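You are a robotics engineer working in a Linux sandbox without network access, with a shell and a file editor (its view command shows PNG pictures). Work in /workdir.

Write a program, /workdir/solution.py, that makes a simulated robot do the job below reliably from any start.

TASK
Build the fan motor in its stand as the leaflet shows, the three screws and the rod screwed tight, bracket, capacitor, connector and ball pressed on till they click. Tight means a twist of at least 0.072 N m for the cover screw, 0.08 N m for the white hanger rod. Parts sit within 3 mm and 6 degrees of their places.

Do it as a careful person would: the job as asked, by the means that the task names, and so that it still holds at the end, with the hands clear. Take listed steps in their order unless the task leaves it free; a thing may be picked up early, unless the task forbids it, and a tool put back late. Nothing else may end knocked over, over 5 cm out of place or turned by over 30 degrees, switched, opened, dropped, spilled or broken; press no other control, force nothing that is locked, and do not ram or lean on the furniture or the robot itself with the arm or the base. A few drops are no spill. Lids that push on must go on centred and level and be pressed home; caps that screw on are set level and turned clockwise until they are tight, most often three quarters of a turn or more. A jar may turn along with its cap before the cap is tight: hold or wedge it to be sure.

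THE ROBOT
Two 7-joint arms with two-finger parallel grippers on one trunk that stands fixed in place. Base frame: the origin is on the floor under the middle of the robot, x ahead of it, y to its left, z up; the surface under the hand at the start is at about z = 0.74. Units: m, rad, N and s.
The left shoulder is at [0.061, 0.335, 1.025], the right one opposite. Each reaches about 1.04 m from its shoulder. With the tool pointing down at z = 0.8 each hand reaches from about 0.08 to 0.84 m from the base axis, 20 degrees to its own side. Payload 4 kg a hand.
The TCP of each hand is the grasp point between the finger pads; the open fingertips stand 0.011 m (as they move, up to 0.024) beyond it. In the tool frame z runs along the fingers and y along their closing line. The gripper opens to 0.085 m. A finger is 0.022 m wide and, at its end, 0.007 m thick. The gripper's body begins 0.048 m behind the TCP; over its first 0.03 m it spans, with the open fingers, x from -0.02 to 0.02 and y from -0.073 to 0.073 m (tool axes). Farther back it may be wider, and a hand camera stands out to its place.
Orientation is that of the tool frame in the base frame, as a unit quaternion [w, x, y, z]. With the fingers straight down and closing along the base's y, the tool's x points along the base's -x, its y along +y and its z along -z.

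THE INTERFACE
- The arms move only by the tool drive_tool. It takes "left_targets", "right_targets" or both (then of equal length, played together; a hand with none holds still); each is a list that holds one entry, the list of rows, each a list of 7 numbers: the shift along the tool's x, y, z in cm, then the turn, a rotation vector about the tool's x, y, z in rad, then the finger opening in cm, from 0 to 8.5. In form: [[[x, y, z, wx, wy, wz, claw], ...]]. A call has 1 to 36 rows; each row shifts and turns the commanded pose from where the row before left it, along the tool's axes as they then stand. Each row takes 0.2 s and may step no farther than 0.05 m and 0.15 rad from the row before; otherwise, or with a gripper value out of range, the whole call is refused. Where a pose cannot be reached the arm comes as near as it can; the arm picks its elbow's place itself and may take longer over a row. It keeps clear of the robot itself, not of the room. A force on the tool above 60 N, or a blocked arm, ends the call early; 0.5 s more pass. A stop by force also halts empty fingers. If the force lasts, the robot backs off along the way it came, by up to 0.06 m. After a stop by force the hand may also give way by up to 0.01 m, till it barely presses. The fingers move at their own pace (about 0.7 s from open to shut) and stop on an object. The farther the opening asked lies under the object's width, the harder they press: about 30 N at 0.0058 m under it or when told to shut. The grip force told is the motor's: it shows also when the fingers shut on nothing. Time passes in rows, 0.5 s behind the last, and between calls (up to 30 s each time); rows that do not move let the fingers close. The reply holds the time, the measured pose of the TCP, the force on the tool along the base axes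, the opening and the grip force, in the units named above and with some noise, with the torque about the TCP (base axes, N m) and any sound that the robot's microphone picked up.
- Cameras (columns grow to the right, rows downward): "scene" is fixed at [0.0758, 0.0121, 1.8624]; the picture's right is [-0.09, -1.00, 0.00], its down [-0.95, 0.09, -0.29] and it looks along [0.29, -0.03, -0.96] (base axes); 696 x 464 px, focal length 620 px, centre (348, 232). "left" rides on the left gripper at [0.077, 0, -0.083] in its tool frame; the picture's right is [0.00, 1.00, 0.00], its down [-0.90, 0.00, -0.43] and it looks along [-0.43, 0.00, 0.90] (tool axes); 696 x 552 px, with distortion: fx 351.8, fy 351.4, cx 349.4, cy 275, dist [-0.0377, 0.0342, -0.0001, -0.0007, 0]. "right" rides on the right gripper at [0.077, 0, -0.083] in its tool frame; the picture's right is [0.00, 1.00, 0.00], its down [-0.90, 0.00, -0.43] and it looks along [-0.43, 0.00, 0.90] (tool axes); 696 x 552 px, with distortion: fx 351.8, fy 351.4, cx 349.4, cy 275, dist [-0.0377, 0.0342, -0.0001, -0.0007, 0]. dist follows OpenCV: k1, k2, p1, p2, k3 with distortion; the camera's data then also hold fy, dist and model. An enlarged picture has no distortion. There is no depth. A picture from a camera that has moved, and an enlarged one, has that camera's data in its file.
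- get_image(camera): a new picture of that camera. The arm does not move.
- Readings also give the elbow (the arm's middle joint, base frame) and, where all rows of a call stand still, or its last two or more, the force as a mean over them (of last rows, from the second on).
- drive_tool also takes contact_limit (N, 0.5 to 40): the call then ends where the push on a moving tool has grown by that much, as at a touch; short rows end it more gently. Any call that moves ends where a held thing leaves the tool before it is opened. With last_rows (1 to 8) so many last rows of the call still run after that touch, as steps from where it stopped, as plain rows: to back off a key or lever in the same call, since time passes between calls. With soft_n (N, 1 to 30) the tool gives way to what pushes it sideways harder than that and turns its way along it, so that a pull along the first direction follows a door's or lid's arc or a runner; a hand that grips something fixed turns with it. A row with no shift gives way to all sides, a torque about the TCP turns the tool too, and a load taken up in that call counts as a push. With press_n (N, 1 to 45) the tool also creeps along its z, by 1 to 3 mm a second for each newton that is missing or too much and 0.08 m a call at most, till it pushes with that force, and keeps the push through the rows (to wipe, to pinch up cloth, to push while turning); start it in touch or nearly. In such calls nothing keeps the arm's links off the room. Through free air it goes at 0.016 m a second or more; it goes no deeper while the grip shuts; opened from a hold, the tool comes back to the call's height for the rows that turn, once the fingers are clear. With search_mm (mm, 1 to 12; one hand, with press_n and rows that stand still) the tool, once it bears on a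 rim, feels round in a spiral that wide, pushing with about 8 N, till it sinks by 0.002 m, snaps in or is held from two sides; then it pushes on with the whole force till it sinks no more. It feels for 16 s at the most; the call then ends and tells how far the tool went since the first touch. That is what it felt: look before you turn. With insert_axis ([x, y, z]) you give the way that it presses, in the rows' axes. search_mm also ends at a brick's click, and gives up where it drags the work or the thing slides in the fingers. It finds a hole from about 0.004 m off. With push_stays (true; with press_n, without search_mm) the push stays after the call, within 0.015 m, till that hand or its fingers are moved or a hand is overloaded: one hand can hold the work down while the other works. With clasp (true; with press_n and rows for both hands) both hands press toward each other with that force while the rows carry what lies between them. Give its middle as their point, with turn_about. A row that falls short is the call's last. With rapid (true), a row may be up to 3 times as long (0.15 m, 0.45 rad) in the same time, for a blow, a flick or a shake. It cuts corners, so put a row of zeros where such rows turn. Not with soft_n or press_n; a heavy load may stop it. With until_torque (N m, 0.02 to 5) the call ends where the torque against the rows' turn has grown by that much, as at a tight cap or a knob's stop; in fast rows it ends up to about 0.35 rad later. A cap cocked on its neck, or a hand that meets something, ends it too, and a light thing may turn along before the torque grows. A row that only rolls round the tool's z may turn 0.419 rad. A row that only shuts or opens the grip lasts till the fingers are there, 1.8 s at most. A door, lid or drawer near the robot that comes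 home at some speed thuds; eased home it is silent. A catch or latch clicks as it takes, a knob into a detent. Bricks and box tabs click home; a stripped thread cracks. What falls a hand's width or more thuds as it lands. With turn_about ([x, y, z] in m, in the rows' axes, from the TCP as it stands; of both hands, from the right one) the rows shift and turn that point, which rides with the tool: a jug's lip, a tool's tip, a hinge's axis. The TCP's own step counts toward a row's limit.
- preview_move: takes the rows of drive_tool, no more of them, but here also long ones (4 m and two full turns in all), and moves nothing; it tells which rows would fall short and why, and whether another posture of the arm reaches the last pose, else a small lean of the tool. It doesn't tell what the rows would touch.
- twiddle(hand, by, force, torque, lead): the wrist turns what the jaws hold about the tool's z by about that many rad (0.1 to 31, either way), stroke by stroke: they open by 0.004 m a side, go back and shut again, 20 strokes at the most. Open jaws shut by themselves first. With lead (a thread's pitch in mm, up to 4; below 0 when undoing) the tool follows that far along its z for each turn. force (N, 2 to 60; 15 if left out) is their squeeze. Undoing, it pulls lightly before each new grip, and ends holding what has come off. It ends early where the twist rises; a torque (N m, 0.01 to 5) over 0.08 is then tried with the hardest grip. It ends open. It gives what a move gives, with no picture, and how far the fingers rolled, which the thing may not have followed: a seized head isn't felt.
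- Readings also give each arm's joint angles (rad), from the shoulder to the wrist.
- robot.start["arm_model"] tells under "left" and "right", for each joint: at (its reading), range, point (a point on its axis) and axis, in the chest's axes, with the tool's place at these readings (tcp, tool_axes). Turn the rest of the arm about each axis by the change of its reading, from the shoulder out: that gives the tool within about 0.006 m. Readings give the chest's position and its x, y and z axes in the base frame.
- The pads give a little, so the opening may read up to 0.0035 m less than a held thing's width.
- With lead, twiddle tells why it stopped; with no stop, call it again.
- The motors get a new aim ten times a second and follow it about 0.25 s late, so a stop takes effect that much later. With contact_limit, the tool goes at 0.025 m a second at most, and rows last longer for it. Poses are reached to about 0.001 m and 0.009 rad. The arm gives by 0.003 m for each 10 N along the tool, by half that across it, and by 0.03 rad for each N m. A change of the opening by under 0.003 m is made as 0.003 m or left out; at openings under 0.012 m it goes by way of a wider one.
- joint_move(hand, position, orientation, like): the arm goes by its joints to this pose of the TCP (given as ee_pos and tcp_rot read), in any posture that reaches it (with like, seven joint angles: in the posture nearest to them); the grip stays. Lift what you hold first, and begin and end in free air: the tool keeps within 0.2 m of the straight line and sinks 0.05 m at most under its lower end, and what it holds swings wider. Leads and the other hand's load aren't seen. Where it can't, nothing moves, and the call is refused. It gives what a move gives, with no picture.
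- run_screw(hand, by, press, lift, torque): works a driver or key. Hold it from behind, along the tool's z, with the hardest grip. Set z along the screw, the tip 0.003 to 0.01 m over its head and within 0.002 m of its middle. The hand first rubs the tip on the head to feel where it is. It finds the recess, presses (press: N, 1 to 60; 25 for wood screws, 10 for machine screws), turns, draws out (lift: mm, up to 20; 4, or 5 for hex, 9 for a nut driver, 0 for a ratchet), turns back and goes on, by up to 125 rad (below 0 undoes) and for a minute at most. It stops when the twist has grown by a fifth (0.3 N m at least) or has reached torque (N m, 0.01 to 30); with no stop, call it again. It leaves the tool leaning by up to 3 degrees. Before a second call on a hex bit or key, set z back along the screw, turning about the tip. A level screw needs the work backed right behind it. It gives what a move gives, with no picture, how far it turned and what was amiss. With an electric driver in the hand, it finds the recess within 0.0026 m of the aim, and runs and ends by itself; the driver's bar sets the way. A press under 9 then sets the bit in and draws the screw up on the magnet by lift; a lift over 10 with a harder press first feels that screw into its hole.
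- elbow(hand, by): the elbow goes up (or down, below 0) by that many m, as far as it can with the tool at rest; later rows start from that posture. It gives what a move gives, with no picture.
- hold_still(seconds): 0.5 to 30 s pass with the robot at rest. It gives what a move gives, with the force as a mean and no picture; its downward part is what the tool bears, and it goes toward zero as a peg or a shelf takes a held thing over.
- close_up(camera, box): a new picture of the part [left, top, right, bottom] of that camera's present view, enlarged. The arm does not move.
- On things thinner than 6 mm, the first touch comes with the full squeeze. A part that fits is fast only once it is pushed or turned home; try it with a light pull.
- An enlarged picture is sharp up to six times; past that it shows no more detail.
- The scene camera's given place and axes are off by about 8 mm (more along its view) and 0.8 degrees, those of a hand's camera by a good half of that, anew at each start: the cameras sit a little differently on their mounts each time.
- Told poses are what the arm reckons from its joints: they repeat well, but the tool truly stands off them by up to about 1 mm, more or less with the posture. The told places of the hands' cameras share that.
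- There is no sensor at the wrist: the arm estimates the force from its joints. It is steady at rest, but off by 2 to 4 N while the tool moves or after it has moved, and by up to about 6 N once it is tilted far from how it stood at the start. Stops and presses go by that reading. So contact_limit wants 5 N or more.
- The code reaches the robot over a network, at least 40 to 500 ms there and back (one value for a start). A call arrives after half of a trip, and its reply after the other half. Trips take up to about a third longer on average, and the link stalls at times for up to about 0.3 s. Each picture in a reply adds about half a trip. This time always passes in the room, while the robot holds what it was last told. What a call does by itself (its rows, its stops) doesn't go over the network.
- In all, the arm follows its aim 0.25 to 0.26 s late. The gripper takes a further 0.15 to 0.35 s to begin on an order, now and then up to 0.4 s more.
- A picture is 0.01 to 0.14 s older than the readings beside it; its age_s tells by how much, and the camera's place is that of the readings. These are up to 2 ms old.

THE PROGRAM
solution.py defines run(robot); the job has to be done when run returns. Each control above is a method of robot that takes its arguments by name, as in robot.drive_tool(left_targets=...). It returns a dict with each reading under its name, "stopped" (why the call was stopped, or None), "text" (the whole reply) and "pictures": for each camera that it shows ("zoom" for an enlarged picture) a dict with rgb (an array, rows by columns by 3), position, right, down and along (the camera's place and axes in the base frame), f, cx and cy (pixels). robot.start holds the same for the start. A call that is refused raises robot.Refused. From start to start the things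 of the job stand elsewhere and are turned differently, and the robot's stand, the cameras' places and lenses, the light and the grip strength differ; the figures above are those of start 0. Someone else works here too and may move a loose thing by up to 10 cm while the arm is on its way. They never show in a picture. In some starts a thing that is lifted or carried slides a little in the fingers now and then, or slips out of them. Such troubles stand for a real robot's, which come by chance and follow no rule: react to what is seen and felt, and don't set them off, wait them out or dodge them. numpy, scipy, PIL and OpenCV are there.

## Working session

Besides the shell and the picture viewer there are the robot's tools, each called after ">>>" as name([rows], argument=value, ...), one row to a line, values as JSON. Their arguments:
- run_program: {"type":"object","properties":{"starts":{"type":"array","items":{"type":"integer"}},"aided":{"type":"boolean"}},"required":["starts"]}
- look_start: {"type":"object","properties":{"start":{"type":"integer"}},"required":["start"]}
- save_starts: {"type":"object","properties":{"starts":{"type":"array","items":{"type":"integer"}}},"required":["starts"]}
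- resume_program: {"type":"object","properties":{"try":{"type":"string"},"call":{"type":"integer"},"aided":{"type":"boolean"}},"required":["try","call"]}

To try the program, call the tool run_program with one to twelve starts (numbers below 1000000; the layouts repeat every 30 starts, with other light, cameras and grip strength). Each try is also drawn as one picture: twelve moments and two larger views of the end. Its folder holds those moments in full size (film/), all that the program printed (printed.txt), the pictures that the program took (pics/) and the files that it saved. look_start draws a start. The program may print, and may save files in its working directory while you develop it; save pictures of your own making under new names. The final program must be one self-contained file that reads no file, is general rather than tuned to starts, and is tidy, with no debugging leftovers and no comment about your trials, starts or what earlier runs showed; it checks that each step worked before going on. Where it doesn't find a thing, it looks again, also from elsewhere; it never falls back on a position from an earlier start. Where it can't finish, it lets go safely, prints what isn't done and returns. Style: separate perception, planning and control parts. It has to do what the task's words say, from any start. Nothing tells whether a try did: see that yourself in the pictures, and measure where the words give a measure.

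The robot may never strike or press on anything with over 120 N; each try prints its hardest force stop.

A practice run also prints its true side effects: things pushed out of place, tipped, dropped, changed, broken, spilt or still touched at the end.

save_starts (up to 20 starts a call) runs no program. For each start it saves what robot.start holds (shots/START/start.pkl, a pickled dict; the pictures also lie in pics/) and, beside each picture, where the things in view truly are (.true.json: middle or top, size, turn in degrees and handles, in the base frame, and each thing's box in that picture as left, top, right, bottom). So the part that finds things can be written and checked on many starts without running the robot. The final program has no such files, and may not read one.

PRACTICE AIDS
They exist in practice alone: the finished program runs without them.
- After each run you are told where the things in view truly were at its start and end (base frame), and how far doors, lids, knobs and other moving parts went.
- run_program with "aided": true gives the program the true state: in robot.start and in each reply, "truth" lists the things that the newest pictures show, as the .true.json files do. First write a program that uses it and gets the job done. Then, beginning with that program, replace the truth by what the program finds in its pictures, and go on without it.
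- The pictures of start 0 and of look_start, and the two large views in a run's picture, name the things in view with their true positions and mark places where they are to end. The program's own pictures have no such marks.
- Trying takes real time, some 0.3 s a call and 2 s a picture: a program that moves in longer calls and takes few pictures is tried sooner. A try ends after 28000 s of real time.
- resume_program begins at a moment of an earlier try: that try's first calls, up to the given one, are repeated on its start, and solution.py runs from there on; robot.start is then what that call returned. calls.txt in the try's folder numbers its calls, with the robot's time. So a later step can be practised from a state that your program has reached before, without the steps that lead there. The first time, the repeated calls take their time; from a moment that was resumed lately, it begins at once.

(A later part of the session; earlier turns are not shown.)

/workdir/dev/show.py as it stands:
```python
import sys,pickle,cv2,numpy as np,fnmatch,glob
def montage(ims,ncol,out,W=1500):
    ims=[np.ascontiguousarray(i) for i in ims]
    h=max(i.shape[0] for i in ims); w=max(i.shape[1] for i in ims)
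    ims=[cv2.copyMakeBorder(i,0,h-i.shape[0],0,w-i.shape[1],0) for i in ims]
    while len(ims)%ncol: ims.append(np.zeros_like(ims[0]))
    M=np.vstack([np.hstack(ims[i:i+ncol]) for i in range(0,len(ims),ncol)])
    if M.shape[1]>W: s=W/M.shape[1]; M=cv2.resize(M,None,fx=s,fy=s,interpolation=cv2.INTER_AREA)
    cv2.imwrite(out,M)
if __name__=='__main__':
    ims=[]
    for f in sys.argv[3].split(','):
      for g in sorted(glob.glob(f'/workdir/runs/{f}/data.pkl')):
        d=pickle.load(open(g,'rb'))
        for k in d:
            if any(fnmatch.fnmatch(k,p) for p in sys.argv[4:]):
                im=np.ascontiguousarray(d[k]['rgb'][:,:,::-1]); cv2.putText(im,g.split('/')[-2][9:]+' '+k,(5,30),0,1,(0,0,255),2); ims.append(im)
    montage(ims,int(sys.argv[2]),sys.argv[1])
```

```bash
cd /workdir && cat src/f_control.py dev/harness.py dev/mk.sh dev/sub.py dev/off.py
```

```text
# ======================================================================================
# Control: the arms
# ======================================================================================

Load = namedtuple('Load', 'shape pose width')    # a held part, with its pose in the tool frame


class Link:
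    """Passes calls on to the robot and keeps its latest readings."""

    def __init__(self, robot):
        self.robot, self.readings, self.snapped = robot, robot.start, False

    def act(self, control, **arguments):
        try:
            self.readings = getattr(self.robot, control)(**arguments)
        except self.robot.Refused as refusal:
            raise Failure(f'{control} was refused: {refusal}')
        self.snapped |= any('heard' in line and ('snap' in line or 'click' in line)
                            for line in self.readings['text'].splitlines())
        return self.readings


class Hand:
    """One arm with its gripper and camera."""

    def __init__(self, link, name):
        self.link, self.name = link, name
        self.side = 1 if name == 'left' else -1
        start = link.robot.start
        chest = Pose(start['chest position'], orthonormal(np.array(start['chest axes']).T))
        self.arm = Linkage(start['arm_model'][name], chest, self.side)
        self.home = pointing_down([0.30, 0.40 * self.side, 1.08], 0.2 * self.side)
        self.bias = np.zeros(3)     # added to told places, so that both hands agree on the motor
        self.camera_error, self.white = Pose(), np.ones(3)
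        self.aim, self.claw, self.load = self.pose, self.opening, None

    def reading(self, what):
        return np.array(self.link.readings[f'{self.name}_{what}'])

    @property
    def pose(self):
        return Pose(self.reading('ee_pos') + self.bias, Rotation.from_quat(np.roll(self.reading('tcp_rot'), -1)).as_matrix())

    @property
    def opening(self):
        return float(self.reading('opening'))

    @property
    def body(self):
        return gripper(self.pose, self.opening)

    @property
    def carried(self):
        return Thing(self.load.shape, self.pose @ self.load.pose)

    @property
    def outline(self):
        """Points on the gripper and on what it holds, in the tool frame."""
        points = gripper(Pose(), max(self.opening, self.claw)).skin[::2]
        return np.vstack([points, self.load.pose @ self.load.shape.skin[::3]]) if self.load else points

    def holds(self, width):
        return -4 * MM < self.opening - width < 2.5 * MM

    def reluctance(self, point):
        """The cost of sending this hand to a point: it keeps to its own side."""
        return 4 * max(0, -self.side * point[1])

    def play(self, poses, rest=0, **options):
        """Runs through poses and openings row by row. Tells whether the robot ended that early."""
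        rows, start = [], self.aim
        for goal in [*poses, *[None] * rest]:
            step = Pose()
            if isinstance(goal, Pose):
                step, self.aim = self.aim.inv() @ goal, goal
            elif goal is not None:
                self.claw = goal
            rows.append([*(step.p * 100).tolist(), *turn_vector(step.R).tolist(), min(float(self.claw), FULL_OPENING) * 100])
        for first in range(0, len(rows), 36):
            stop = self.link.act('drive_tool', **{f'{self.name}_targets': [rows[first:first + 36]]}, **options)['stopped']
            if stop:
                course = unit(self.aim.p - start.p)
                on_line = self.aim.shifted(course * ((self.pose.p - self.aim.p) @ course))
                self.aim = on_line if "row's line" in stop else self.pose
                return True
        return False

    def move(self, goal, step=40 * MM, rest=0):
        """A straight move through free air, in legs short enough to keep the elbow up. Rows are relative,
        so each reading serves to correct the idea of where they have put the aim."""
        poses = self.arm.line(self.aim, goal, step)
        legs = 1 + len(poses) // 16
        for number, leg in enumerate(np.array_split(poses, legs), 1):
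            if self.play(leg, rest if number == legs else 0):
                raise Failure(f'the {self.name} hand was stopped: {self.link.readings["stopped"]}')
            miss = self.aim.inv() @ self.pose
            if length(miss.p) > 8 * MM or length(turn_vector(miss.R)) > 0.1:
                self.aim = self.pose
                raise Failure(f'the {self.name} hand cannot reach {goal.p.round(3)}')
            self.aim = self.aim @ Pose(0.4 * miss.p, turn(0.2 * turn_vector(miss.R)))
            if len(poses) > 5:
                self.raise_elbow()

    def raise_elbow(self):
        sideways = unit(np.cross(Z, self.arm.wrist(self.pose)))
        if abs((self.reading('elbow') - self.arm.shoulder) @ sideways) > 0.12:
            self.link.act('elbow', hand=self.name, by=0.3)

    def swing_to(self, goal):
        """A move by the joints, high above the bench, into the posture with the elbow up."""
        self.link.act('joint_move', hand=self.name, position=(goal.p - self.bias).tolist(),
                      orientation=np.roll(Rotation.from_matrix(goal.R).as_quat(), 1).tolist(),
                      like=self.arm.posture(goal).tolist())
        self.aim = goal if length(self.pose.p - goal.p) < 3 * MM else self.pose

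    def feel(self, goal, limit=7):
        """Goes towards the goal until the tool touches something. Tells whether it did."""
        return self.play(self.arm.line(self.aim, goal, 4 * MM), contact_limit=limit)

    def push(self, force, stir=0.0):
        """Presses straight down with that force for a while, going round in a circle of that radius."""
        circle_ = [self.aim.shifted(stir * heading(k * np.pi / 4)) for k in range(10)] + [self.aim]
        self.play(circle_ if stir else [], 3 if stir else 8, press_n=force, insert_axis=(-Z @ self.aim.R).tolist())
        self.aim = self.pose

    def twiddle(self, angle, torque, lead=0.0):
        """Turns what is between the fingers clockwise. Tells whether the twist rose to that torque."""
        reply = self.link.act('twiddle', hand=self.name, by=angle, force=30, torque=torque, lead=lead / MM)
        self.aim, self.claw = self.pose, self.opening
        return 'torque asked' in (reply['stopped'] or '')

    def set_claw(self, opening):
        self.play([opening], rest=1)

    def picture(self, point, radius, others=()):
        """An enlarged picture of what lies within the radius round the point."""
        seen = (self.pose @ CAMERA_ON_TOOL @ self.camera_error).inv() @ point
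        lens = self.link.robot.start['pictures'][self.name]
        size = np.array(lens['rgb'].shape[1::-1])
        ray = seen[:2] / seen[2]
        middle = np.array([lens['cx'], lens['cy']]) + lens['f'] * ray * (1 + lens['dist'][0] * ray @ ray)
        half = size * np.clip(radius * lens['f'] * length(seen) / seen[2] ** 2 / size[1], 1 / 12, 1 / 2)
        middle = np.clip(middle, half, size - half)
        reply = self.link.robot.close_up(camera=self.name, box=np.r_[middle - half, middle + half].tolist())
        picture = dict(reply['pictures']['zoom'])
        picture['position'] = picture['position'] + self.bias
        return View(picture, self.camera_error, self.white, [self.body, *others])


# ---------------- development harness (not part of the final program) ----------------
import pickle, time, traceback, os, glob
np.set_printoptions(precision=1, suppress=True, linewidth=200)
DEV = dict(skip=[], until=None)
#OPTIONS
class Spy:
    def __init__(s, robot): s.r = robot; s.start = robot.start; s.Refused = robot.Refused; s.truth = None; s.calls = 0; s.clock = robot.start.get('clock', 0); s.hist = []
    def __getattr__(s, n):
        def f(**k):
            s.calls += 1
            r = getattr(s.r, n)(**k)
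            if r.get('truth'): s.truth = r['truth']['things'] if isinstance(r['truth'], dict) else r['truth']
            s.clock = r.get('clock', s.clock)
            extra = [l for l in r['text'].split('\n') if l.startswith('heard')]
            if r.get('stopped') and 'as much as was asked' not in r['stopped']: extra.append(r['stopped'][:170])
            if n == 'twiddle': extra += [l for l in r['text'].split('\n') if l.startswith(('fingers rolled', 'strokes', 'stopped'))]
            if n == 'elbow': extra.append('elbow')
            if extra: log('!!', n, extra)
            return r
        return f
SPY = None; LOG = open('log.txt', 'w'); PICS = []
def log(*a):
    LOG.write('%4d %5.0f ' % (SPY.calls, SPY.clock) + ' '.join(('%.2f' % x if isinstance(x, (float, np.floating)) else str(x)) for x in a) + '\n'); LOG.flush()
class V(np.ndarray):
    def __str__(s): return '(' + ' '.join('%.1f' % x for x in np.ravel(s)) + ')'
    __format__ = lambda s, f: str(s)
def mm(p): return np.round(np.asarray(p) * 1e3, 1).view(V)
def deg(p): return 'tilt %.1f yaw %.1f' % (p.tilt / DEG, p.yaw / DEG)
REC = open('rec.pkl', 'wb')
def overlay(tag, view, *things):
    pickle.dump(dict(tag=tag, at=SPY.calls, call=view.call, camera=(view.camera.p, view.camera.R), white=view.white, things=[(s.name, p.p, p.R) for s, p in things], blinds=[(t.shape.name, t.pose.p, t.pose.R, getattr(t.shape, 'opening', 0)) for t in view.blinds], truth=SPY.truth), REC); REC.flush()
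    im = np.ascontiguousarray(view.rgb[:, :, ::-1]).astype(np.uint8)
    for (shape, pose), col in zip(things, [(0, 0, 255), (0, 255, 0), (255, 0, 0)] * 9):
        for u in view.project(view.outline(shape, pose)[0]): cv2.circle(im, (int(np.clip(u[0], -999, 2999) * 16), int(np.clip(u[1], -999, 2999) * 16)), 14, col, -1, cv2.LINE_AA, 4)
    cv2.putText(im, '%d %s' % (SPY.calls, tag), (4, 24), 0, 0.8, (0, 255, 255), 2)
    os.makedirs('ov', exist_ok=True); PICS.append(0); cv2.imwrite('ov/%04d_%03d_%s.jpg' % (SPY.calls, len(PICS), tag.replace(' ', '_')), im)
def truth_of(thing):
    key = thing.shape.name.split()[-1]
    c = [o for o in SPY.truth or [] if key in o['name']]
    if not c: return ''
    o = min(c, key=lambda o: np.linalg.norm(np.array(o['centre']) - thing.middle))
    return 'truth d%s t%s y%s' % (mm(thing.middle - o['centre']), o['tilt'], o['yaw'])
def after(owner, name, hook):
    d = owner if isinstance(owner, dict) else None
    old = d[name] if d else getattr(owner, name)
    def new(*a, **k):
        r = old(*a, **k)
        try: hook(r, *a, **k)
        except Exception: log('hook', name, traceback.format_exc()[-300:])
        return r
    d.__setitem__(name, new) if d else setattr(owner, name, new)
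G = globals(); LAST = {}
after(G, 'gripper_shape', lambda r, o: setattr(r, 'opening', o))
after(Job, 'look_twice', lambda r, *a: LAST.update(views=r))
def _cal(r, job, hand): log('calibrated', hand.name, mm(hand.camera_error.p), mm(turn_vector(hand.camera_error.R)), 'motor', mm(job.scene.motor.p), deg(job.scene.motor), 'bias', mm(hand.bias), 'miss', LAST['miss'] * 1e3, 'n', LAST['n'], 'white', hand.white * 100)
after(G, 'calibrate', lambda r, v, *a: LAST.update(miss=r[2], n=len(v)))
after(Job, 'calibrate', _cal)
def _rec(r, views, shapes, *a):
    log('recognised', len(r), 'of', len(shapes), ' '.join('%s %.2f %d,%d;' % (t.shape.name, t.quality, *(t.middle[:2] * 1e3)) for t in r))
    if len(r) < len(shapes) or len(shapes) < 3:
        for v in views[:8]: v.explain([]); overlay('survey', v, *[(t.shape, t.pose) for t in r])
after(G, 'recognise', _rec)
def _ex(r, job, hand, thing):
    log('examined', hand.name, thing.shape.name, 'q', r[0].quality, mm(r[0].middle), deg(r[0].pose), 'moved', mm(r[0].middle - thing.middle), truth_of(r[0]))
    for v in LAST['views']: overlay('examine', v, (thing.shape, r[0].pose))
after(Job, 'examine', _ex)
def _cg(r, job, hands, thing, *a):
    g = r[0]; c = thing.footing.inv() @ g.tool
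    log('grasp', r[1], g.hand.name, 'in footing', mm(c.p), 'lean %.0f' % (angle_between(c.axis, -Z) / DEG), 'tilt %.0f' % (angle_between(g.tool.axis, -Z) / DEG), 'roll %.0f' % (g.hand.arm.roll(g.tool) / DEG), 'open', mm(g.opening))
after(Job, 'choose_grasp', _cg)
def _fit(r, shape, pose, views, reach=0, leeway=None, axes=None):
    if sys._getframe(2).f_code.co_name == 'pick':
        log('hover', mm(r.p - pose.p), 'edge', views[0].edge_score(shape, r)[0]); overlay('hover', views[0], (shape, r))
    if sys._getframe(2).f_code.co_name == 'fitted' and sys._getframe(3).f_code.co_name == 'inspect': LAST['seen'] = r
import sys
after(G, 'fit', _fit)
after(Job, 'pick', lambda r, job, g, t: log('picked', 'opening', mm(g.hand.opening), 'in hand', mm(g.hand.load.pose.p), 'grip', float(g.hand.reading('gripper_force'))))
after(Job, 'sink', lambda r, job, h, d: log('  sank', h.name, 'left', mm(r), 'at', mm(h.pose.p), 'F', h.reading('force')))
after(Hand, 'picture', lambda r, *a: setattr(r, 'call', SPY.calls))
def _mv(r, h, *a, **k):
    if DEV.get('moves'): log('    moved', h.name, mm(h.aim.p), 'res', mm(h.pose.p - h.aim.p), mm(turn_vector(h.pose.R @ h.aim.R.T)))
after(Hand, 'move', _mv); after(Hand, 'feel', _mv); after(Hand, 'swing_to', _mv)
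def _hp(r, thing, tool, view, *a):
    m = fit(thing.shape, r, [view], 2 * MM, SLIPPED, tool.R); LAST['free'] = mm((m @ thing.shape.middle - r @ thing.shape.middle) @ tool.R)[[0, 2]], '%.1f' % (turn_vector(m.R @ r.R.T) @ tool.R[:, 1] / DEG), view.edge_score(thing.shape, m)[0]
after(G, 'held_pose', _hp)
_regard = Job.regard
def regard(job, hand, view, *a):
    old = hand.load.pose; _regard(job, hand, view, *a); new = hand.load.pose
    log('  regard', hand.load.shape.name, 'shift', mm(new @ hand.load.shape.middle - old @ hand.load.shape.middle), 'turn %.1f' % (turn_vector(new.R @ old.R.T)[1] / DEG), 'edge', view.edge_score(hand.load.shape, hand.carried.pose)[0], 'free', *LAST['free'], truth_of(hand.carried))
    overlay('regard', view, (hand.load.shape, hand.carried.pose))
Job.regard = regard
_rem = Job.remeasure
def remeasure(job, name, views, *a):
    old = job.scene.built[name]; _rem(job, name, views, *a); new = job.scene.built[name]
    if sys._getframe(1).f_code.co_name != 'inspect': log('  remeasured', name, mm(new.pose.p - old.pose.p), deg(new.pose), 'edges', [round(float(v.edge_score(new.shape, new.pose)[0]), 2) for v in views])
    for v in views: overlay('mate ' + name, v, (new.shape, new.pose))
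Job.remeasure = remeasure
def _spot(r, shape, guess, views):
    log('  spotted', mm(r.p - guess.p), turn_vector(r.R @ guess.R.T) / DEG, [round(float(v.edge_score(shape, r)[0]), 2) for v in views])
    for v in views: overlay('spot', v, (shape, r))
after(G, 'spot', _spot)
after(Job, 'height_over_seat', lambda r, *a: log('  over seat', mm(r)))
after(Hand, 'push', lambda r, h, f, s=0: log('  pushed', f, mm(s), mm(h.pose.p), 'F', h.reading('force'), h.link.snapped))
after(Job, 'gauge', lambda r, job, step, *a: log('  gauged', mm(r)))
def peek(h):
    if not DEV.get('peek'): return ''
    h.picture(h.pose @ (Z * 0.024), 0.03); c = [o for o in SPY.truth or [] if o['name'] in ('cover screw', 'white hanger rod')]
    return [(o['centre'], o['yaw']) for o in c if length(np.array(o['centre'][:2]) - h.pose.p[:2]) < 0.015]
after(Hand, 'twiddle', lambda r, h, *a: log('  twiddled', r, a, mm(h.pose.p), 'bearing %.0f' % (lean_and_bearing(h.pose)[1] / DEG), mm(h.opening), peek(h)))
after(Job, 'nip_screw', lambda r, job, h, *a: log('  nipped', r, peek(h)))
def _lk(r, s, a, b): log('  likeness', float(r)); overlay('head', a, (SCREW, s)); overlay('head', b)
after(G, 'likeness', _lk)
after(Job, 'wind_screw', lambda r, job, h, t, f, l, turns: log('  wound', turns, 'first %.0f last %.0f' % (f / DEG, l / DEG), peek(h)))
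after(Job, 'pass_over', lambda r, *a: log('passed; in hand', mm(r.load.pose.p), 'opening', mm(r.opening)))
def _ins(r, job, step):
    t = job.scene.built[step.name]; V = LAST['views']; s = fit(step.shape, t.pose, V, 2 * MM); e = lambda p: [round(float(v.edge_score(step.shape, p)[0]), 2) for v in V]
    log('inspect', step.name, 'miss', mm(t.pose.p - seat_of(step, job.scene).p), e(t.pose), 'free', mm(s.p - t.pose.p), 'tilt %.1f' % (s.tilt / DEG), e(s), truth_of(t))
after(Job, 'inspect', _ins)
_print = print
def print(*a): log('PRINT', *a); _print(*a)
SHAPES = {s.name: s for s in list(G.values()) if isinstance(s, Shape)}
def freeze(job):
    th = lambda t: (t.shape.name, t.pose.p, t.pose.R, t.quality)
    sc = job.scene
    return dict(motor=(sc.motor.p, sc.motor.R), loose=[th(t) for t in sc.loose], fixtures=[th(t) for t in sc.fixtures], built={k: th(t) for k, t in sc.built.items()},
                hands=[(h.bias, h.camera_error.p, h.camera_error.R, h.white, h.aim.p, h.aim.R, h.claw) for h in job.hands], calls=SPY.calls, start={k: (v if k != 'pictures' else {n: dict(p, rgb=p['rgb'][:, :, :1] * 0) for n, p in v.items()}) for k, v in SPY.start.items()}, readings={k: v for k, v in job.link.readings.items() if k != 'pictures'})
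def thaw(job, d):
    th = lambda x: Thing(SHAPES[x[0]], Pose(x[1], x[2]), x[3]); sc = job.scene
    sc.motor = Pose(*d['motor']); sc.loose = [th(x) for x in d['loose']]; sc.fixtures = [th(x) for x in d['fixtures']]; sc.built = {k: th(x) for k, x in d['built'].items()}
    job.link.readings = d['readings']
    for h, x in zip(job.hands, d['hands']): h.bias = x[0]; h.camera_error = Pose(x[1], x[2]); h.white = x[3]; h.aim = Pose(x[4], x[5]); h.claw = x[6]
_work, _set_up, _run = Job.work, Job.set_up, run
STATE = None
def work(job, step):
    if STATE and step.name in STATE['built']: return
    if DEV['until'] == step.name: raise KeyboardInterrupt
    pickle.dump(freeze(job), open('state_%04d.pkl' % SPY.calls, 'wb'))
    log('=====', step.name, 'cpu %.0f' % time.process_time())
    return _work(job, step)
def set_up(job):
    if STATE: thaw(job, STATE)
    else: _set_up(job)
Job.work, Job.set_up = work, set_up
def run(robot):
    global SPY, STATE
    SPY = Spy(robot)
    if robot.start.get('clock', 0) > 1:
        best = None
        for f in glob.glob('/workdir/runs/*_start%s/state_*.pkl' % os.getcwd().split('start')[-1].split('_')[0]):
            d = pickle.load(open(f, 'rb')); e = abs(d['readings']['clock'] - robot.start['clock']) + 1e3 * np.abs(np.array(d['readings']['left_ee_pos']) - robot.start['left_ee_pos']).max()
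            if best is None or e < best[0]: best = (e, f, d)
        STATE = best[2]; SPY.start = STATE['start']; SPY.calls = STATE['calls']; log('resumed', best[:2])
    try: _run(SPY)
    except KeyboardInterrupt: pass
    except Exception: log(traceback.format_exc()); _print(traceback.format_exc()[-600:])
    log('end cpu %.0f' % time.process_time())
#!/bin/bash
# usage: mk.sh ['python options']
cd /workdir; cat src/*.py > /tmp/sol.py; python3 - "$1" <<'P'
import sys
open('/workdir/solution.py','w').write(open('/tmp/sol.py').read()+open('/workdir/dev/harness.py').read().replace('#OPTIONS',sys.argv[1]))
P
python3 -m pyflakes solution.py 2>/dev/null | head; python3 -c "import ast;ast.parse(open('/workdir/solution.py').read())"
def sub(f,a,b):
    f='/workdir/'+(f if '/' in f else {'a':'src/a_math.py','b':'src/b_solids.py','c':'src/c_parts.py','d':'src/d_perception.py','e':'src/e_planning.py','f':'src/f_control.py','g':'src/g_job.py','h':'dev/harness.py'}[f])
    s=open(f).read(); assert s.count(a)==1,(f,a,s.count(a)); open(f,'w').write(s.replace(a,b))
def between(f,a,b,new):
    """replace from the start of a up to (not including) b"""
    f='/workdir/'+(f if '/' in f else {'a':'src/a_math.py','b':'src/b_solids.py','c':'src/c_parts.py','d':'src/d_perception.py','e':'src/e_planning.py','f':'src/f_control.py','g':'src/g_job.py','h':'dev/harness.py'}[f])
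    s=open(f).read(); assert s.count(a)==1,(f,a,s.count(a)); i=s.index(a); j=s.index(b,i+1) if b else len(s); open(f,'w').write(s[:i]+new+s[j:])
# offline job from a saved state
exec(open('/workdir/dev/lib.py').read())
for f in sorted(glob.glob('/workdir/src/[f-z]_*.py')): exec(compile(open(f).read(),f,'exec'))
def load(path):
    d=pickle.load(open(path,'rb'))
    class R: start=d['start']; Refused=Exception
    job=Job(R()); th=lambda x: Thing(SHAPES[x[0]],Pose(x[1],x[2]),x[3]); sc=job.scene
    sc.motor=Pose(*d['motor']); sc.loose=[th(x) for x in d['loose']]; sc.fixtures=[th(x) for x in d['fixtures']]; sc.built={k:th(x) for k,x in d['built'].items()}
    job.link.readings=d['readings']
    for h,x in zip(job.hands,d['hands']): h.bias=x[0]; h.camera_error=Pose(x[1],x[2]); h.white=x[3]; h.aim=Pose(x[4],x[5]); h.claw=x[6]
    return job
```

```bash
cd /workdir && sed -n 1,290p src/g_job.py
```

```text
# ======================================================================================
# Control: the job
# ======================================================================================

SEARCH = [0, 0] + [0.6 * MM * heading(k * np.pi / 2) for k in (0, 2, 1, 3)] + [1.3 * MM * heading(k + 0.5) for k in range(6)]


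class Job:
    """Builds the motor."""

    def __init__(self, robot):
        self.link, self.scene = Link(robot), Scene()
        self.hands = Hand(self.link, 'left'), Hand(self.link, 'right')
        self.steps, self.lost = leaflet_steps(), []

    # ---- Getting about ----

    def other(self, hand):
        return self.hands[hand is self.hands[0]]

    def by_nearness(self):
        return sorted(self.hands, key=lambda hand: length(hand.aim.p - self.scene.motor.p))

    def obstacles(self, hand):
        other = self.other(hand)
        return [*self.scene.things, other.body, *([other.carried] if other.load else [])]

    def travel(self, hand, goal, rest=0):
        waypoints = route(hand.arm, hand.aim, goal, hand.outline, self.obstacles(hand), self.scene.bench + BOARD_HEIGHT)
        for pose in waypoints:
            hand.move(pose, rest=rest if pose is goal else 0)

    def park(self, hand):
        if length(hand.aim.p - hand.home.p) > 0.01:
            self.travel(hand, hand.home)

    def look(self, hand, point, radius=0.06, distance=0.19, slant=12, bearing=None):
        self.park(self.other(hand))
        bearing = hand.arm.azimuth(point) if bearing is None else bearing
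        self.travel(hand, viewpoint(hand.arm, bearing, hand.outline, self.obstacles(hand), point, distance, slant * DEG), 2)
        return hand.picture(point, radius, [hand.carried] if hand.load else [])

    def look_twice(self, hand, thing):
        """Two close views of a thing, at different slants."""
        size = thing.shape.size
        if not hand.load and hand.claw < 0.05:
            hand.set_claw(0.06)
        views = [self.look(hand, thing.middle, max(0.06, 1.2 * size), 0.17 + 1.3 * size, slant) for slant in (12, 32)]
        for view in views:
            view.explain(self.scene.near(thing.middle, 0.1, but=thing))
        return views

    # ---- Finding things ----

    def set_up(self):
        for hand in self.hands[::-1]:
            hand.swing_to(hand.home)
        self.find_motor(self.hands[0])
        for hand in self.hands:
            self.calibrate(hand)
        self.scene.fixtures = [Thing(LEAFLET, self.scene.motor @ Pose([0.195, 0.078, -RIM_HEIGHT]))]
        self.survey([step.shape for step in self.steps] + [STRIP, DRIVER])

    def find_motor(self, hand):
        for x, y in (0.44, 0.1), (0.36, 0.1), (0.4, -0.1), (0.44, 0.3):
            spot = np.array([x, y, 1.12])
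            self.travel(hand, leaning(pointing_down(spot, 0), np.pi, 0.3, spot), 2)
            stand = find_stand(hand.picture(np.array([x + 0.06, y - 0.02, BENCH_TOP]), 0.22), BENCH_TOP)
            if stand:
                return self.note_motor(upright([*stand.p[:2], BENCH_TOP + RIM_HEIGHT], stand.yaw))
        raise Failure('the stand is not to be seen')

    def note_motor(self, pose):
        self.scene.motor, self.scene.built['lower cover'] = pose, Thing(LOWER_COVER, pose)

    def calibrate(self, hand):
        """Finds how the hand's camera sits, from views of the stand and a touch on its plate."""
        motor, views, stands = self.scene.motor, [], []
        for roll, distance in (0, 0.27), (-1.2, 0.2), (1.2, 0.2), (-0.6, 0.24), (0.6, 0.24):
            view = self.look(hand, motor.p, 0.1, distance, 14, hand.arm.azimuth(motor.p) + roll)
            stand = find_stand(view, self.scene.bench, (motor.p, 25 * MM))
            if stand:
                views.append(view)
                stands.append(stand)
            if len(views) >= 3 and calibrate(views, stands)[2] < 0.7 * MM:
                break
        if len(views) < 3:
            raise Failure(f'the {hand.name} camera does not make out the stand')
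        seen = calibrate(views, stands)[1]
        rim = self.feel_height(hand, seen @ np.array([-0.09, 0, PLATE_HEIGHT - RIM_HEIGHT])) + RIM_HEIGHT - PLATE_HEIGHT
        hand.camera_error, seen, _ = calibrate(views, stands, rim)
        hand.white = white_of(views[0], stands[0])
        if hand is self.hands[0]:
            self.note_motor(seen)
        else:
            hand.bias = motor.p - seen.p
            hand.aim = hand.aim.shifted(hand.bias)

    def feel_height(self, hand, point):
        hand.set_claw(0)
        over = pointing_down(point + Z * 0.075, hand.arm.azimuth(point))
        self.travel(hand, over)
        hand.move(over.shifted(-Z * 0.035))
        self.sink(hand, over.shifted(-Z * 0.07))
        height = hand.pose.p[2] - finger_length(0) + 0.3 * MM
        hand.move(over)
        hand.set_claw(0.06)
        return height

    def sink(self, hand, goal):
        """Goes down gently to the goal, or till the tool bears on something. Gives the way that was left."""
        for _ in range(4):
            before = hand.aim.p[2]
            if not hand.feel(goal):
                return 0.0
            self.check_load(hand)
            if before - hand.aim.p[2] < 1.2 * MM or hand.aim.p[2] - goal.p[2] < MM:
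                break
        return hand.aim.p[2] - goal.p[2]

    def survey(self, shapes, thorough=False):
        """Looks over the bench on both sides of the stand for things of these shapes."""
        xs, ys = ((-0.15, 0.01, 0.16), (0.1, 0.29, 0.46)) if thorough else ((-0.1, 0.11), (0.19, 0.39))
        views = []
        for hand in self.hands[::-1]:
            for row, y in enumerate(ys):
                for x in xs[::-1] if row % 2 else xs:
                    point = self.scene.motor.p + [x, y * hand.side, BOARD_HEIGHT - RIM_HEIGHT]
                    views.append(self.look(hand, point, 0.135, 0.345, 10))
        self.note(recognise(views, shapes, self.scene.bench, self.scene.things))

    def note(self, things):
        for thing in things:
            (self.scene.fixtures if thing.shape in (STRIP, DRIVER) else self.scene.loose).append(thing)

    def search(self, shape, point):
        """Looks for a thing that is no longer where it was: first near there, then everywhere."""
        count = len(self.scene.loose)
        hand = self.hands[int(point[1] < self.scene.motor.p[1])]
        point = np.r_[point[:2], self.scene.bench + BOARD_HEIGHT]
        self.note(recognise([self.look(hand, point, 0.135, 0.345, 10)], [shape], self.scene.bench, self.scene.things))
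        for thorough in False, True:
            if len(self.scene.loose) == count:
                self.survey([shape], thorough)

    def examine(self, hand, thing):
        """Measures a loose thing from close by. Gives it anew, with the ground that it rests on."""
        views, shape, bench = self.look_twice(hand, thing), thing.shape, self.scene.bench
        self.scene.loose.remove(thing)
        starts = [thing.pose] + sightings(views[0], shape, bench + BOARD_HEIGHT, 1, (thing.middle, 12 * MM))
        seen = finest(settle(shape, start, views, bench) for start in starts if possible(Thing(shape, start), self.scene.things))
        if seen is None or seen.quality < LEAST_QUALITY:
            self.search(shape, thing.middle)
            raise Failure(f'the {shape.name} was not where it had been seen')
        seen = right_way_up(seen, views[0])
        self.scene.loose.append(seen)
        return seen, Ground(views[0], seen.middle, bench)

    # ---- Taking things ----

    def fetch(self, step):
        """Gets the step's part into a hand that can put it in. Gives that hand."""
        for _ in range(4):
            if not any(thing.shape is step.shape for thing in self.scene.loose):
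                self.search(step.shape, self.scene.motor.p)
            things = [thing for thing in self.scene.loose if thing.shape is step.shape]
            if not things:
                raise Failure(f'no {step.shape.name} is to be found')
            thing = max(things, key=lambda thing: room(thing.skin, self.scene.near(thing.middle, 0.05, but=thing)) - thing.pose.tilt)
            hand = self.hands[int(thing.middle[1] < self.scene.motor.p[1])]
            thing, ground = self.examine(hand, thing)
            grasp, purpose = self.choose_grasp(self.hands, thing, ground, step)
            if grasp.hand is not hand:
                hand = grasp.hand
                thing, ground = self.examine(hand, thing)
                grasp, purpose = self.choose_grasp([hand], thing, ground, step)
            self.pick(grasp, thing)
            if purpose == 'work':
                return hand
            if purpose == 'pass':
                return self.pass_over(hand, step)
            self.lay_down(hand, step)
        raise Failure(f'the {step.shape.name} offers no hold')

    def useful_grasp(self, hands, thing, ground, step):
        """A grasp with which to put the thing in, or else to pass it to the other hand, with its purpose."""
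        def workable(grasp):
            cost, tool = self.setting(grasp.hand, step, grasp.tool.inv() @ thing.pose, grasp.width)
            return cost if tool else None

        lies = thing.lie.tilt > 0.1
        holds = PASSING_HOLDS.get(thing.shape, []) if lies else WORKING_HOLDS[thing.shape]
        grasp = plan_grasp(hands, thing, holds, self.scene, ground, (lambda _: 0) if lies else workable)
        return grasp and (grasp, 'pass' if lies else 'work')

    def choose_grasp(self, hands, thing, ground, step):
        """A useful grasp, or else one with which to shift the thing."""
        choice = self.useful_grasp(hands, thing, ground, step)
        if choice:
            return choice
        lies = thing.lie.tilt > 0.1
        holds = SHIFTING_HOLDS.get((thing.shape, lies), []) + (PASSING_HOLDS if lies else WORKING_HOLDS).get(thing.shape, [])
        grasp = plan_grasp(hands, thing, holds, self.scene, ground, lambda _: 0)
        if grasp:
            return grasp, 'shift'
        raise Failure(f'there is no room for the fingers at the {thing.shape.name}')

    def pick(self, grasp, thing):
        hand, tool, width, opening = grasp
        over = above(tool, thing)
        hand.set_claw(opening)
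        self.travel(hand, over, 2)
        view = hand.picture(thing.middle, max(0.05, 1.2 * thing.shape.size))
        view.explain(self.scene.near(thing.middle, 0.1, but=thing))
        seen = fit(thing.shape, thing.pose, [view], 1.5 * MM, LEVEL)
        if view.edge_score(thing.shape, seen)[0] < 0.15 or length(seen.p - thing.pose.p) > 3 * MM:
            raise Failure(f'the {thing.shape.name} has moved')
        to_the_floor = tool.p[2] - finger_length(width) - thing.skin[:, 2].min() < 1.2 * MM
        beyond = 3 * MM * to_the_floor
        if self.sink(hand, tool.shifted(-Z * beyond)) > beyond + 2.5 * MM:
            hand.move(over)
            raise Failure(f'the fingers met something at the {thing.shape.name}')
        hand.set_claw(0)
        if not hand.holds(width):
            hand.set_claw(opening)
            hand.move(over)
            raise Failure(f'the fingers missed the {thing.shape.name}')
        slip = (hand.pose.inv() @ tool.p) * [1, 0, not to_the_floor]
        hand.load = Load(thing.shape, (tool.inv() @ thing.pose).shifted(slip), width)
        self.scene.loose.remove(thing)
        hand.move(over, 15 * MM)
        self.check_load(hand)

    def check_load(self, hand):
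        if hand.load and not hand.holds(hand.load.width):
            raise Failure(f'the {hand.load.shape.name} has slipped from the fingers')

    def regard(self, hand, view, may_slide=True):
        """Finds how the held part sits in the fingers."""
        self.check_load(hand)
        view.explain([])
        hand.load = hand.load._replace(pose=hand.pose.inv() @ held_pose(hand.carried, hand.pose, view, may_slide))

    def pass_over(self, giver, step):
        """Hands a part that is held by its foot to the other hand, which takes it by its top."""
        taker, shape = self.other(giver), step.shape
        width = WORKING_HOLDS[shape][0].width * MM
        meeting = plan_meeting(giver, taker, self.scene, lambda grip: self.setting(taker, step, grip.inv(), width)[1])
        if not meeting:
            raise Failure(f'the hands cannot meet to pass the {shape.name}')
        showing, grip = meeting
        self.travel(giver, showing, 2)
        self.regard(giver, giver.picture(giver.carried.middle, 0.05))
        taker.set_claw(0.05)
        views = []
        for pose in backed_off(giver.carried.pose @ grip):
            (taker.move if views else functools.partial(self.travel, taker))(pose, rest=2)
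            views.append(taker.picture(giver.carried.middle, 0.055, [giver.body]))
        seen = spot(shape, giver.carried.pose, views)
        self.check_load(giver)
        taking = seen @ grip
        taker.set_claw(width + 9 * MM)
        taker.move(taking @ Pose(-Z * 0.015))
        taker.feel(taking)
        slip = (taker.pose.inv() @ taking.p) * [1, 0, 1]
        taker.set_claw(0)
        if not taker.holds(width) or slip[2] > 2.5 * MM:
            taker.set_claw(width + 9 * MM)
            taker.move(taking @ Pose(-Z * 0.05))
            raise Failure(f'the {taker.name} hand missed the {shape.name}')
        giver.set_claw(giver.load.width + 8 * MM)
        giver.load, taker.load = None, Load(shape, grip.inv().shifted(slip), width)
        giver.move(giver.aim @ Pose(-Z * 0.05))
        self.park(giver)
        return taker

    def lay_down(self, hand, step):
        """Puts the held part down where it can be taken up again in a better way."""
        shape, carried, width = hand.load
        resting = Thing(shape, hand.carried.pose).footing.inv() @ hand.carried.pose
        places = self.scene.free_spots(shape, hand.pose.p)[:60:6]
        for choosy, place in itertools.product((True, False), places):
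            tool = plan_setting(hand.arm, carried @ resting.inv(), width + 8 * MM, Pose(place),
                                self.scene.things, 0.03, 0, 0)[1]
            if tool and (not choosy or self.useful_grasp(self.hands, Thing(shape, tool @ carried), Level(place), step)):
                self.travel(hand, tool.shifted(Z * 0.03))
                self.sink(hand, tool.shifted(-Z * 12 * MM))
                self.scene.loose.append(hand.carried)
```

```bash
cd /workdir && sed -n 290,540p src/g_job.py; cat dev/ev.py dev/lib.py
```

```text
                self.scene.loose.append(hand.carried)
                return self.let_go(hand)
        raise Failure(f'there is no room to lay down the {shape.name}')

    def let_go(self, hand):
        thing, width = hand.carried, hand.load.width
        hand.load = None
        hand.set_claw(width + 8 * MM)
        hand.move(above(hand.aim, thing), 15 * MM)

    # ---- Putting things in ----

    def setting(self, hand, step, carried, width, now=None):
        return plan_setting(hand.arm, carried, width + 8 * MM, seat_of(step, self.scene), self.scene.things,
                            rise_of(step), step.entry * MM, step.shape.turns, now)

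    def put_in(self, hand, step):
        """Lowers the held part onto its seat; where it does not enter, looks again and tries beside.
        Gives how far above its seat it has stopped."""
        rise, depth, tool, may_slide, slid = rise_of(step), depth_of(step), None, step.shape is not SCREW, 0.0
        for offset in SEARCH:
            tool = self.aligned(hand, step, tool)
            if length(tool.shifted(Z * rise).p - hand.aim.p) > 2 * MM:
                self.travel(hand, tool.shifted(Z * rise), 2)
            view = hand.picture(hand.carried.pose.p, max(0.045, 1.15 * step.shape.size))
            self.regard(hand, view, may_slide)
            view.hands = [*view.hands, hand.carried]
            self.remeasure(step.mate, [view], np.array([*step.offset[:2], step.mouth]) * MM, 0.6 * step.shape.size + 6 * MM)
            tool = self.aligned(hand, step, tool)
            hand.move(tool.shifted(offset + Z * (depth + 6 * MM)))
            self.sink(hand, tool.shifted(offset - Z * 8 * MM))
            if step.entry * MM < self.height_over_seat(hand, step) < depth - 3 * MM:
                hand.push(8, 1.5 * MM)
                self.check_load(hand)
            height = self.height_over_seat(hand, step)
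            if height < max(step.entry * MM, depth - 20 * MM):
                return height
            if abs(slid + height - depth) < 7 * MM:
                may_slide, slid = False, slid + height - depth
                hand.load = hand.load._replace(pose=hand.pose.inv() @ hand.carried.pose.shifted(Z * (depth - height)))
            hand.move(hand.aim.shifted(Z * (rise - self.height_over_seat(hand, step))), rest=2)
        raise Failure(f'the {step.name} does not go in')

    def aligned(self, hand, step, now):
        tool = self.setting(hand, step, hand.load.pose, hand.load.width, now)[1]
        if not tool:
            raise Failure(f'the {step.name} cannot be put in as it is held')
        return tool

    def height_over_seat(self, hand, step):
        return hand.carried.pose.p[2] - seat_of(step, self.scene).p[2]

    def remeasure(self, name, views, mouth=None, radius=0.0):
        """Fits a part of the motor anew, and last by its edges round the mouth that another part is to enter.
        The stator may lean a little till the cover is on."""
        thing = self.scene.built[name]
        for view in views:
            view.explain(self.scene.near(thing.middle, 0.1, but=thing))
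        leeway = BUILT_IN[:3] + (0.02, 0.02, 0.02) if thing.shape is STATOR else BUILT_IN
        pose = fit(thing.shape, thing.pose, views, 1.5 * MM, leeway)
        if radius:
            pose = fit(thing.shape.detail(mouth, radius), pose, views, 0.8 * MM, (0.3 * MM, 0.3 * MM) + BUILT_IN[2:5] + (1e-4,))
        self.scene.built[name] = Thing(thing.shape, pose)

    def press(self, hand, forces):
        """Pushes down, harder and harder, till something snaps or slides."""
        start = hand.pose.p[2]
        for force in forces:
            if not self.link.snapped and start - hand.pose.p[2] < 5 * MM:
                hand.push(force)

    def gauge(self, step, then=None):
        """Feels with the fingertips how far a part stands above its seat; if asked, after doing something to it."""
        hand, tool, opening, rise = plan_push(self.by_nearness(), step, self.scene)
        self.park(self.other(hand))
        hand.set_claw(opening)
        self.travel(hand, tool.shifted(Z * rise))
        height = self.sink(hand, tool.shifted(-Z * 6 * MM)) - 6 * MM
        if then and height > -3 * MM:
            then(hand)
            hand.move(hand.aim.shifted(Z * 3 * MM))
            height = self.sink(hand, tool.shifted(-Z * 6 * MM)) - 6 * MM
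        hand.move(tool.shifted(Z * rise))
        return height

    def inspect(self, step):
        """Makes sure that a part is on its seat: by sight, and by touch where a doubt remains."""
        sure = self.scene.built[step.name].quality > 0
        views = self.look_twice(self.by_nearness()[0], self.scene.built[step.name])
        self.remeasure(step.name, views)
        seated = looks_seated(self.scene.built[step.name], views)
        if step.shape in PUSHES and not (sure and seated):
            seated = abs(self.gauge(step, lambda hand: hand.push(10, MM))) < 2.2 * MM
        if not seated:
            self.unbuild(step)

    def unbuild(self, step):
        """Takes note that a part is not on its seat after all."""
        self.lost.append(self.scene.built.pop(step.name))
        raise Failure(f'the {step.name} is not on its seat')

    def snap_home(self, step):
        if not self.link.snapped:
            self.gauge(step, lambda hand: self.press(hand, (22, 32, 42)))
        if not self.link.snapped:
            self.unbuild(step)

    # ---- Screwing ----

    def tighten_screw(self, step):
        """Turns a screw till the pads slip round its head, which takes more twist than is asked for."""
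        screw, height = self.scene.built[step.name].pose, self.gauge(step)
        if not -3 * MM < height < step.entry * MM:
            self.unbuild(step)
        hand, offset, first, middle, last = plan_screw_strokes(self.by_nearness(), screw, self.scene.motor)
        self.park(self.other(hand))
        hand.set_claw(16 * MM)
        look = functools.partial(self.look, hand, screw.p + Z * 0.02, 0.03, 0.16, 8, middle)
        for turns in [max(height + MM, 0) / SCREW_PITCH + 0.2] + [0.9] * 5:
            self.wind_screw(hand, functools.partial(screw_tool, screw, offset), first, last, turns)
            before = look()
            before.explain([self.scene.built[step.mate]])
            screw = screw_head(screw, before)
            held = self.nip_screw(hand, functools.partial(screw_tool, screw, 0.6 * offset), middle)
            if held and likeness(screw, before, look()) > 0.9 and self.gauge(step) < 1.2 * MM:
                return
            hand.set_claw(16 * MM)
        raise Failure(f'{step.name} does not come tight')

    def wind_screw(self, hand, tool_at, first, last, turns):
        """Runs a screw down in long strokes, till the turns are made or the head slips from the pads."""
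        forth = [tool_at(bearing, 0.3 * MM) for bearing in np.linspace(first, last, 11)]
        back = [tool_at(bearing, 3 * MM) for bearing in np.linspace(last, first, 9)]
        self.travel(hand, tool_at(first, 0.02))
        self.sink(hand, back[-1])
        for stroke in range(int(turns * 2 * np.pi / (first - last)) + 1):
            if hand.play([*back[:9 * (stroke > 0)], forth[0], 0.0, *forth[1:], 16 * MM], rapid=True):
                hand.set_claw(16 * MM)
                break
            hand.raise_elbow()
        hand.move(hand.aim.shifted(Z * 0.015))

    def nip_screw(self, hand, tool_at, middle):
        """An eighth of a turn with a deep grip. Tells whether the pads kept hold of the head."""
        stroke = [tool_at(middle + angle, -0.5 * MM) for angle in np.linspace(0.4, -0.4, 9)]
        self.travel(hand, stroke[0].shifted(Z * 0.015))
        self.sink(hand, stroke[0])
        hand.play([0.0, *stroke[1:]])
        held = hand.opening > 7.8 * MM
        hand.set_claw(16 * MM)
        hand.move(hand.aim.shifted(Z * 0.015))
        return held

    def tighten_rod(self, step):
        rod, bracket = (self.scene.built[name].pose for name in (step.name, 'bracket'))
        tight = False
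        for _ in range(4):
            height = self.gauge(step)
            if not -3 * MM < height < step.entry * MM:
                self.unbuild(step)
            if tight and height < 1.5 * MM:
                return
            turner, turning, holder, holding = plan_rod_turning(self.hands, rod, upright(bracket.p, self.scene.motor.yaw),
                                                                self.scene.things)
            self.park(turner)
            holder.set_claw(56 * MM)
            self.travel(holder, holding @ Pose(-Z * 0.05))
            holder.feel(holding, 10)
            holder.set_claw(0)
            tight = self.turn_rod(turner, turning, height)
            self.park(turner)
            holder.set_claw(56 * MM)
            holder.move(holding @ Pose(-Z * 0.05))
        raise Failure('the rod does not come tight')

    def turn_rod(self, hand, turning, height):
        """Runs the rod nearly down in long strokes, and then turns it till the twist rises. Tells whether it did."""
        rolls = [turning @ upright((0, 0, 0), roll) for roll in np.linspace(-2.5, 2.5, 13)]
        advance = ROD_PITCH * 5 / (2 * np.pi)
        hand.set_claw(32 * MM)
        self.travel(hand, rolls[0].shifted(Z * 0.05))
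        self.sink(hand, rolls[0])
        strokes = int((height - 0.6 * MM) / advance)
        for stroke in range(strokes):
            forth = [pose.shifted(-Z * advance * (stroke + k / 12)) for k, pose in enumerate(rolls)]
            back = [pose.shifted(-Z * advance * (stroke + 1)) for pose in rolls[::-1]]
            if hand.play([0.0, *forth[1:], 32 * MM, *back[1:7 if stroke == strokes - 1 else 13]], rapid=True):
                break
        tight = any(hand.twiddle(6.0, 0.15, ROD_PITCH) for _ in range(3))
        hand.set_claw(32 * MM)
        hand.move(hand.aim.shifted(Z * 0.06))
        return tight

    # ---- The steps ----

    def place(self, step):
        hand = self.fetch(step)
        self.link.snapped = False
        height = self.put_in(hand, step)
        if step.finish == 'snap':
            self.press(hand, (20, 30))
        self.scene.built[step.name] = Thing(step.shape, seat_of(step, self.scene), float(height < step.entry * MM))
        self.let_go(hand)

    def recover(self, step):
        """Gets both hands free after something has failed, and finds what has been lost."""
        for hand in self.hands:
            if hand.load and not hand.holds(hand.load.width):
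                self.lost.append(hand.carried)
                hand.load = None
            if not hand.load and hand.opening > hand.claw + 2 * MM:
                hand.set_claw(hand.opening + 8 * MM)
        for hand in self.hands:
            if hand.load:
                self.lay_down(hand, step)
        while self.lost:
            thing = self.lost.pop()
            self.search(thing.shape, thing.middle)

    def work(self, step):
        finish = {'snap': self.snap_home, 'tighten screw': self.tighten_screw, 'tighten rod': self.tighten_rod}
        for _ in range(10):
            try:
                self.recover(step)
                if step.name not in self.scene.built:
                    self.place(step)
                if step.finish:
                    finish[step.finish](step)
                if step.shape is not SCREW:
                    self.inspect(step)
                return
            except Failure as failure:
                print(f'{step.name}: {failure}')
        raise Failure(f'the {step.name} is not in')


def run(robot):
    job = Job(robot)
    job.set_up()
    for step in job.steps:
        job.work(step)
    for hand in job.hands:
        job.park(hand)
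# survey evaluation: python3 dev/ev.py part nparts
exec(open('/workdir/dev/lib.py').read())
import collections
def truth_things(s,extra=()):
    T=[]
    def add(o):
        if not any(t['name']==o['name'] and np.linalg.norm(np.array(t['centre'])-o['centre'])<0.01 for t in T): T.append(o)
    for o in extra: add(o)
    for f in glob.glob(f'/workdir/shots/{s}/pics/*.true.json'):
        d=json.load(open(f))
        for o in (d['things'] if isinstance(d,dict) else d): add(o)
    return T
def cases():
    for g in sorted(glob.glob('/workdir/runs/02[01]_*/data.pkl')):
        s=int(g.split('start')[1].split('/')[0])
        if s in(23,26,28): continue
        def make(g=g,s=s):
            d=pickle.load(open(g,'rb')); C=cams(s,d)
            V=[View(d[k],*C[h],[gripper(Pose(*d[k]['tool']),d[k]['opening'])]) for h in('right','left') for k in d if k.startswith('tile'+h)]
            return V,Pose(d['org']+[.0178,.007,.781]),truth_things(s,d['things'])
        yield g.split('/')[-2],make
    for st in sorted(glob.glob('/workdir/runs/0*/state_00[5-7]?.pkl')):
        run=st.split('/')[-2]
        if run[:3] in('022','024','025') and run!='025_start2': continue
        def make(st=st,run=run):
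            d=pickle.load(open(st,'rb')); calls=[c for c in sorted(picfiles(run)) if c<=d['calls']][-8:]; V=[]
            for k,c in enumerate(calls):
                h=d['hands'][1 if k<4 else 0]; base=picfile(run,c)
                p=json.load(open(base+'.json')); p['rgb']=np.array(Image.open(base+'.png').convert('RGB')); p['position']=np.array(p['position'])+h[0]
                v=View(p,Pose(h[1],h[2]),h[3]); v.hands=[gripper(v.told@CAMERA_ON_TOOL.inv(),0.06)]; V.append(v)
            return V,Pose(*d['motor']),truth_things(int(run.split('start')[1])%30)
        yield run,make
if __name__=='__main__':
    part,n=int(sys.argv[1]),int(sys.argv[2]); ims=[]; Q=collections.defaultdict(list); cv2.setNumThreads(1)
    for k,(name,make) in enumerate(cases()):
        if k%n!=part or (len(sys.argv)>3 and not any(name.endswith(a) for a in sys.argv[3:])): continue
        V,motor,T=make(); t0=time.process_time(); org=motor.p-[.0178,.007,.781]
        found=recognise(V,[s.shape for s in leaflet_steps()]+[STRIP,DRIVER],motor.p[2]-RIM_HEIGHT,[Thing(LOWER_COVER,motor)])
        out=[]
        for o in T:
            sh=NAMES.get(o['name']); c=np.array(o['centre'])
            if sh is None or sh is DRIVER: continue
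            if sh is UPPER_COVER: c=c-[.01,0,0]
            m=[t for t in found if t.shape is sh and np.linalg.norm((t.middle-c)[:2])<0.012]
            if m: Q[sh.name].append(m[0].quality); m[0].ok=True
            else:
                out.append(f'MISS {sh.name} {np.round((c-org)*1e3)} t{o["tilt"]}')
                v=min(V,key=lambda v:np.abs((v.project(c)-v.size/2)/v.size).max()); v.explain([]); ims.append(draw(v,sh,Pose(c-sh.middle),crop=2,txt=f'{name[9:]} miss {sh.name}'))
        for t in found:
            r=t.middle-org
            if t.shape is STRIP and length(r[:2]-[-.112,-.183])<.005 or t.shape is DRIVER and length(r[:2]-[-.055,-.257])<.015: Q[t.shape.name].append(t.quality)
            elif not hasattr(t,'ok'):
                out.append(f'FALSE {t.shape.name} {np.round(r*1e3)} {t.quality:.2f}')
                v=min(V,key=lambda v:np.abs((v.project(t.middle)-v.size/2)/v.size).max()); v.explain([]); ims.append(draw(v,t.shape,t.pose,crop=2,txt=f'{name[9:]} false {t.shape.name}'))
        out+=[f'NO {s.name}' for s in(STRIP,DRIVER) if not any(t.shape is s for t in found)]
        print(name,'%.0fs'%(time.process_time()-t0),'; '.join(out),flush=True)
    for k,v in Q.items(): print(k,np.sort(v)[:4],'med %.2f'%np.median(v),end=' | ')
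    import resource; print('rss',resource.getrusage(resource.RUSAGE_SELF).ru_maxrss//1000)
    if ims: montage(ims[:18],6,f'/tmp/m{part+1}.png')
import glob,pickle,sys,time
for f in sorted(glob.glob('/workdir/src/[a-e]_*.py')): exec(compile(open(f).read(),f,'exec'))
sys.path.insert(0,'/workdir/dev')
from show import montage
np.set_printoptions(precision=2,suppress=True,linewidth=170)
def draw(v,shape,pose,im=None,col=(0,0,255),crop=None,txt=''):
    im=np.ascontiguousarray(v.rgb[:,:,::-1]).astype(np.uint8) if im is None else im
    P,_=v.outline(shape,pose)
    for u in v.project(P): cv2.circle(im,(int(u[0]*16),int(u[1]*16)),16,col,-1,cv2.LINE_AA,4)
    if crop:
        c=v.project(pose@shape.middle); h=max(40,shape.size*crop/v.pixel_size(pose.p))
        s=200/h; im=cv2.warpAffine(im,np.array([[s,0,200-s*c[0]],[0,s,200-s*c[1]]]),(400,400))
    cv2.putText(im,txt,(4,20),0,0.6,(0,255,255),2)
    return im
def datasets():
    return {int(g.split('start')[1].split('/')[0]):pickle.load(open(g,'rb')) for g in sorted(glob.glob('/workdir/runs/02[01]_*/data.pkl'))}
CAL=pickle.load(open('/workdir/dev/cal.pkl','rb')) if glob.glob('/workdir/dev/cal.pkl') else {}
NAMES={'ball bearing':BEARING,'rotor ring':RING,'wound stator':STATOR,'brass spacer':SPACER,'upper motor cover':UPPER_COVER,'black collar':COLLAR,'white bell cover':BELL,'cover screw':SCREW,'clip bracket':BRACKET,'black box capacitor':CAPACITOR,'blue connector':CONNECTOR,'white hanger rod':ROD,'black hanger ball':BALL,'yellow screwdriver':DRIVER}
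def cams(s,d):
    out={}
    for h in ('left','right'):
        e=Pose(*CAL[s,h]); v=View(d['cal'+h+'0'],e)
        w=np.median(sample(v.rgb,v.project(d['org']+[.0178,.007,.781]+band(0,65.5))[None])[0],0); out[h]=(e,w/w[1])
    return out
def bbox_mid(t):
    P=t.pose@t.shape.skin; return t.middle
import json
from PIL import Image
SHAPES={s.name:s for s in list(globals().values()) if isinstance(s,Shape)}
def records(run,tag=''):
    f=open(f'/workdir/runs/{run}/rec.pkl','rb'); out=[]
    while True:
        try: r=pickle.load(f)
        except EOFError: break
        r['run']=run
        if r['tag'].startswith(tag): out.append(r)
    return out
@functools.lru_cache(None)
def picfiles(run):
    calls=[int(l.split()[0]) for l in open(f'/workdir/runs/{run}/calls.txt') if 'close_up' in l]
    fs=sorted(glob.glob(f'/workdir/runs/{run}/pics/*_zoom.json'),key=lambda f:int(f.split('/')[-1].split('_')[0]))
    return dict(zip(calls[::-1],[f[:-5] for f in fs[::-1]]))
def picfile(run,call): return picfiles(run)[call]
def view_of(r,off=None):
    base=picfile(r['run'],r['call'])
    p=json.load(open(base+'.json')); p['rgb']=np.array(Image.open(base+'.png').convert('RGB'))
    bl=[Thing(gripper_shape(o) if n=='gripper' else SHAPES[n],Pose(q,R)) for n,q,R,o in r['blinds']]
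    v=View(p,Pose(),r['white'],[b for b in bl if b.shape.name=='gripper']); v.camera=Pose(*r['camera']); v.explain([b for b in bl if b.shape.name!='gripper'])
    return v,[Thing(SHAPES[n],Pose(q,R)) for n,q,R in r['things']]
```

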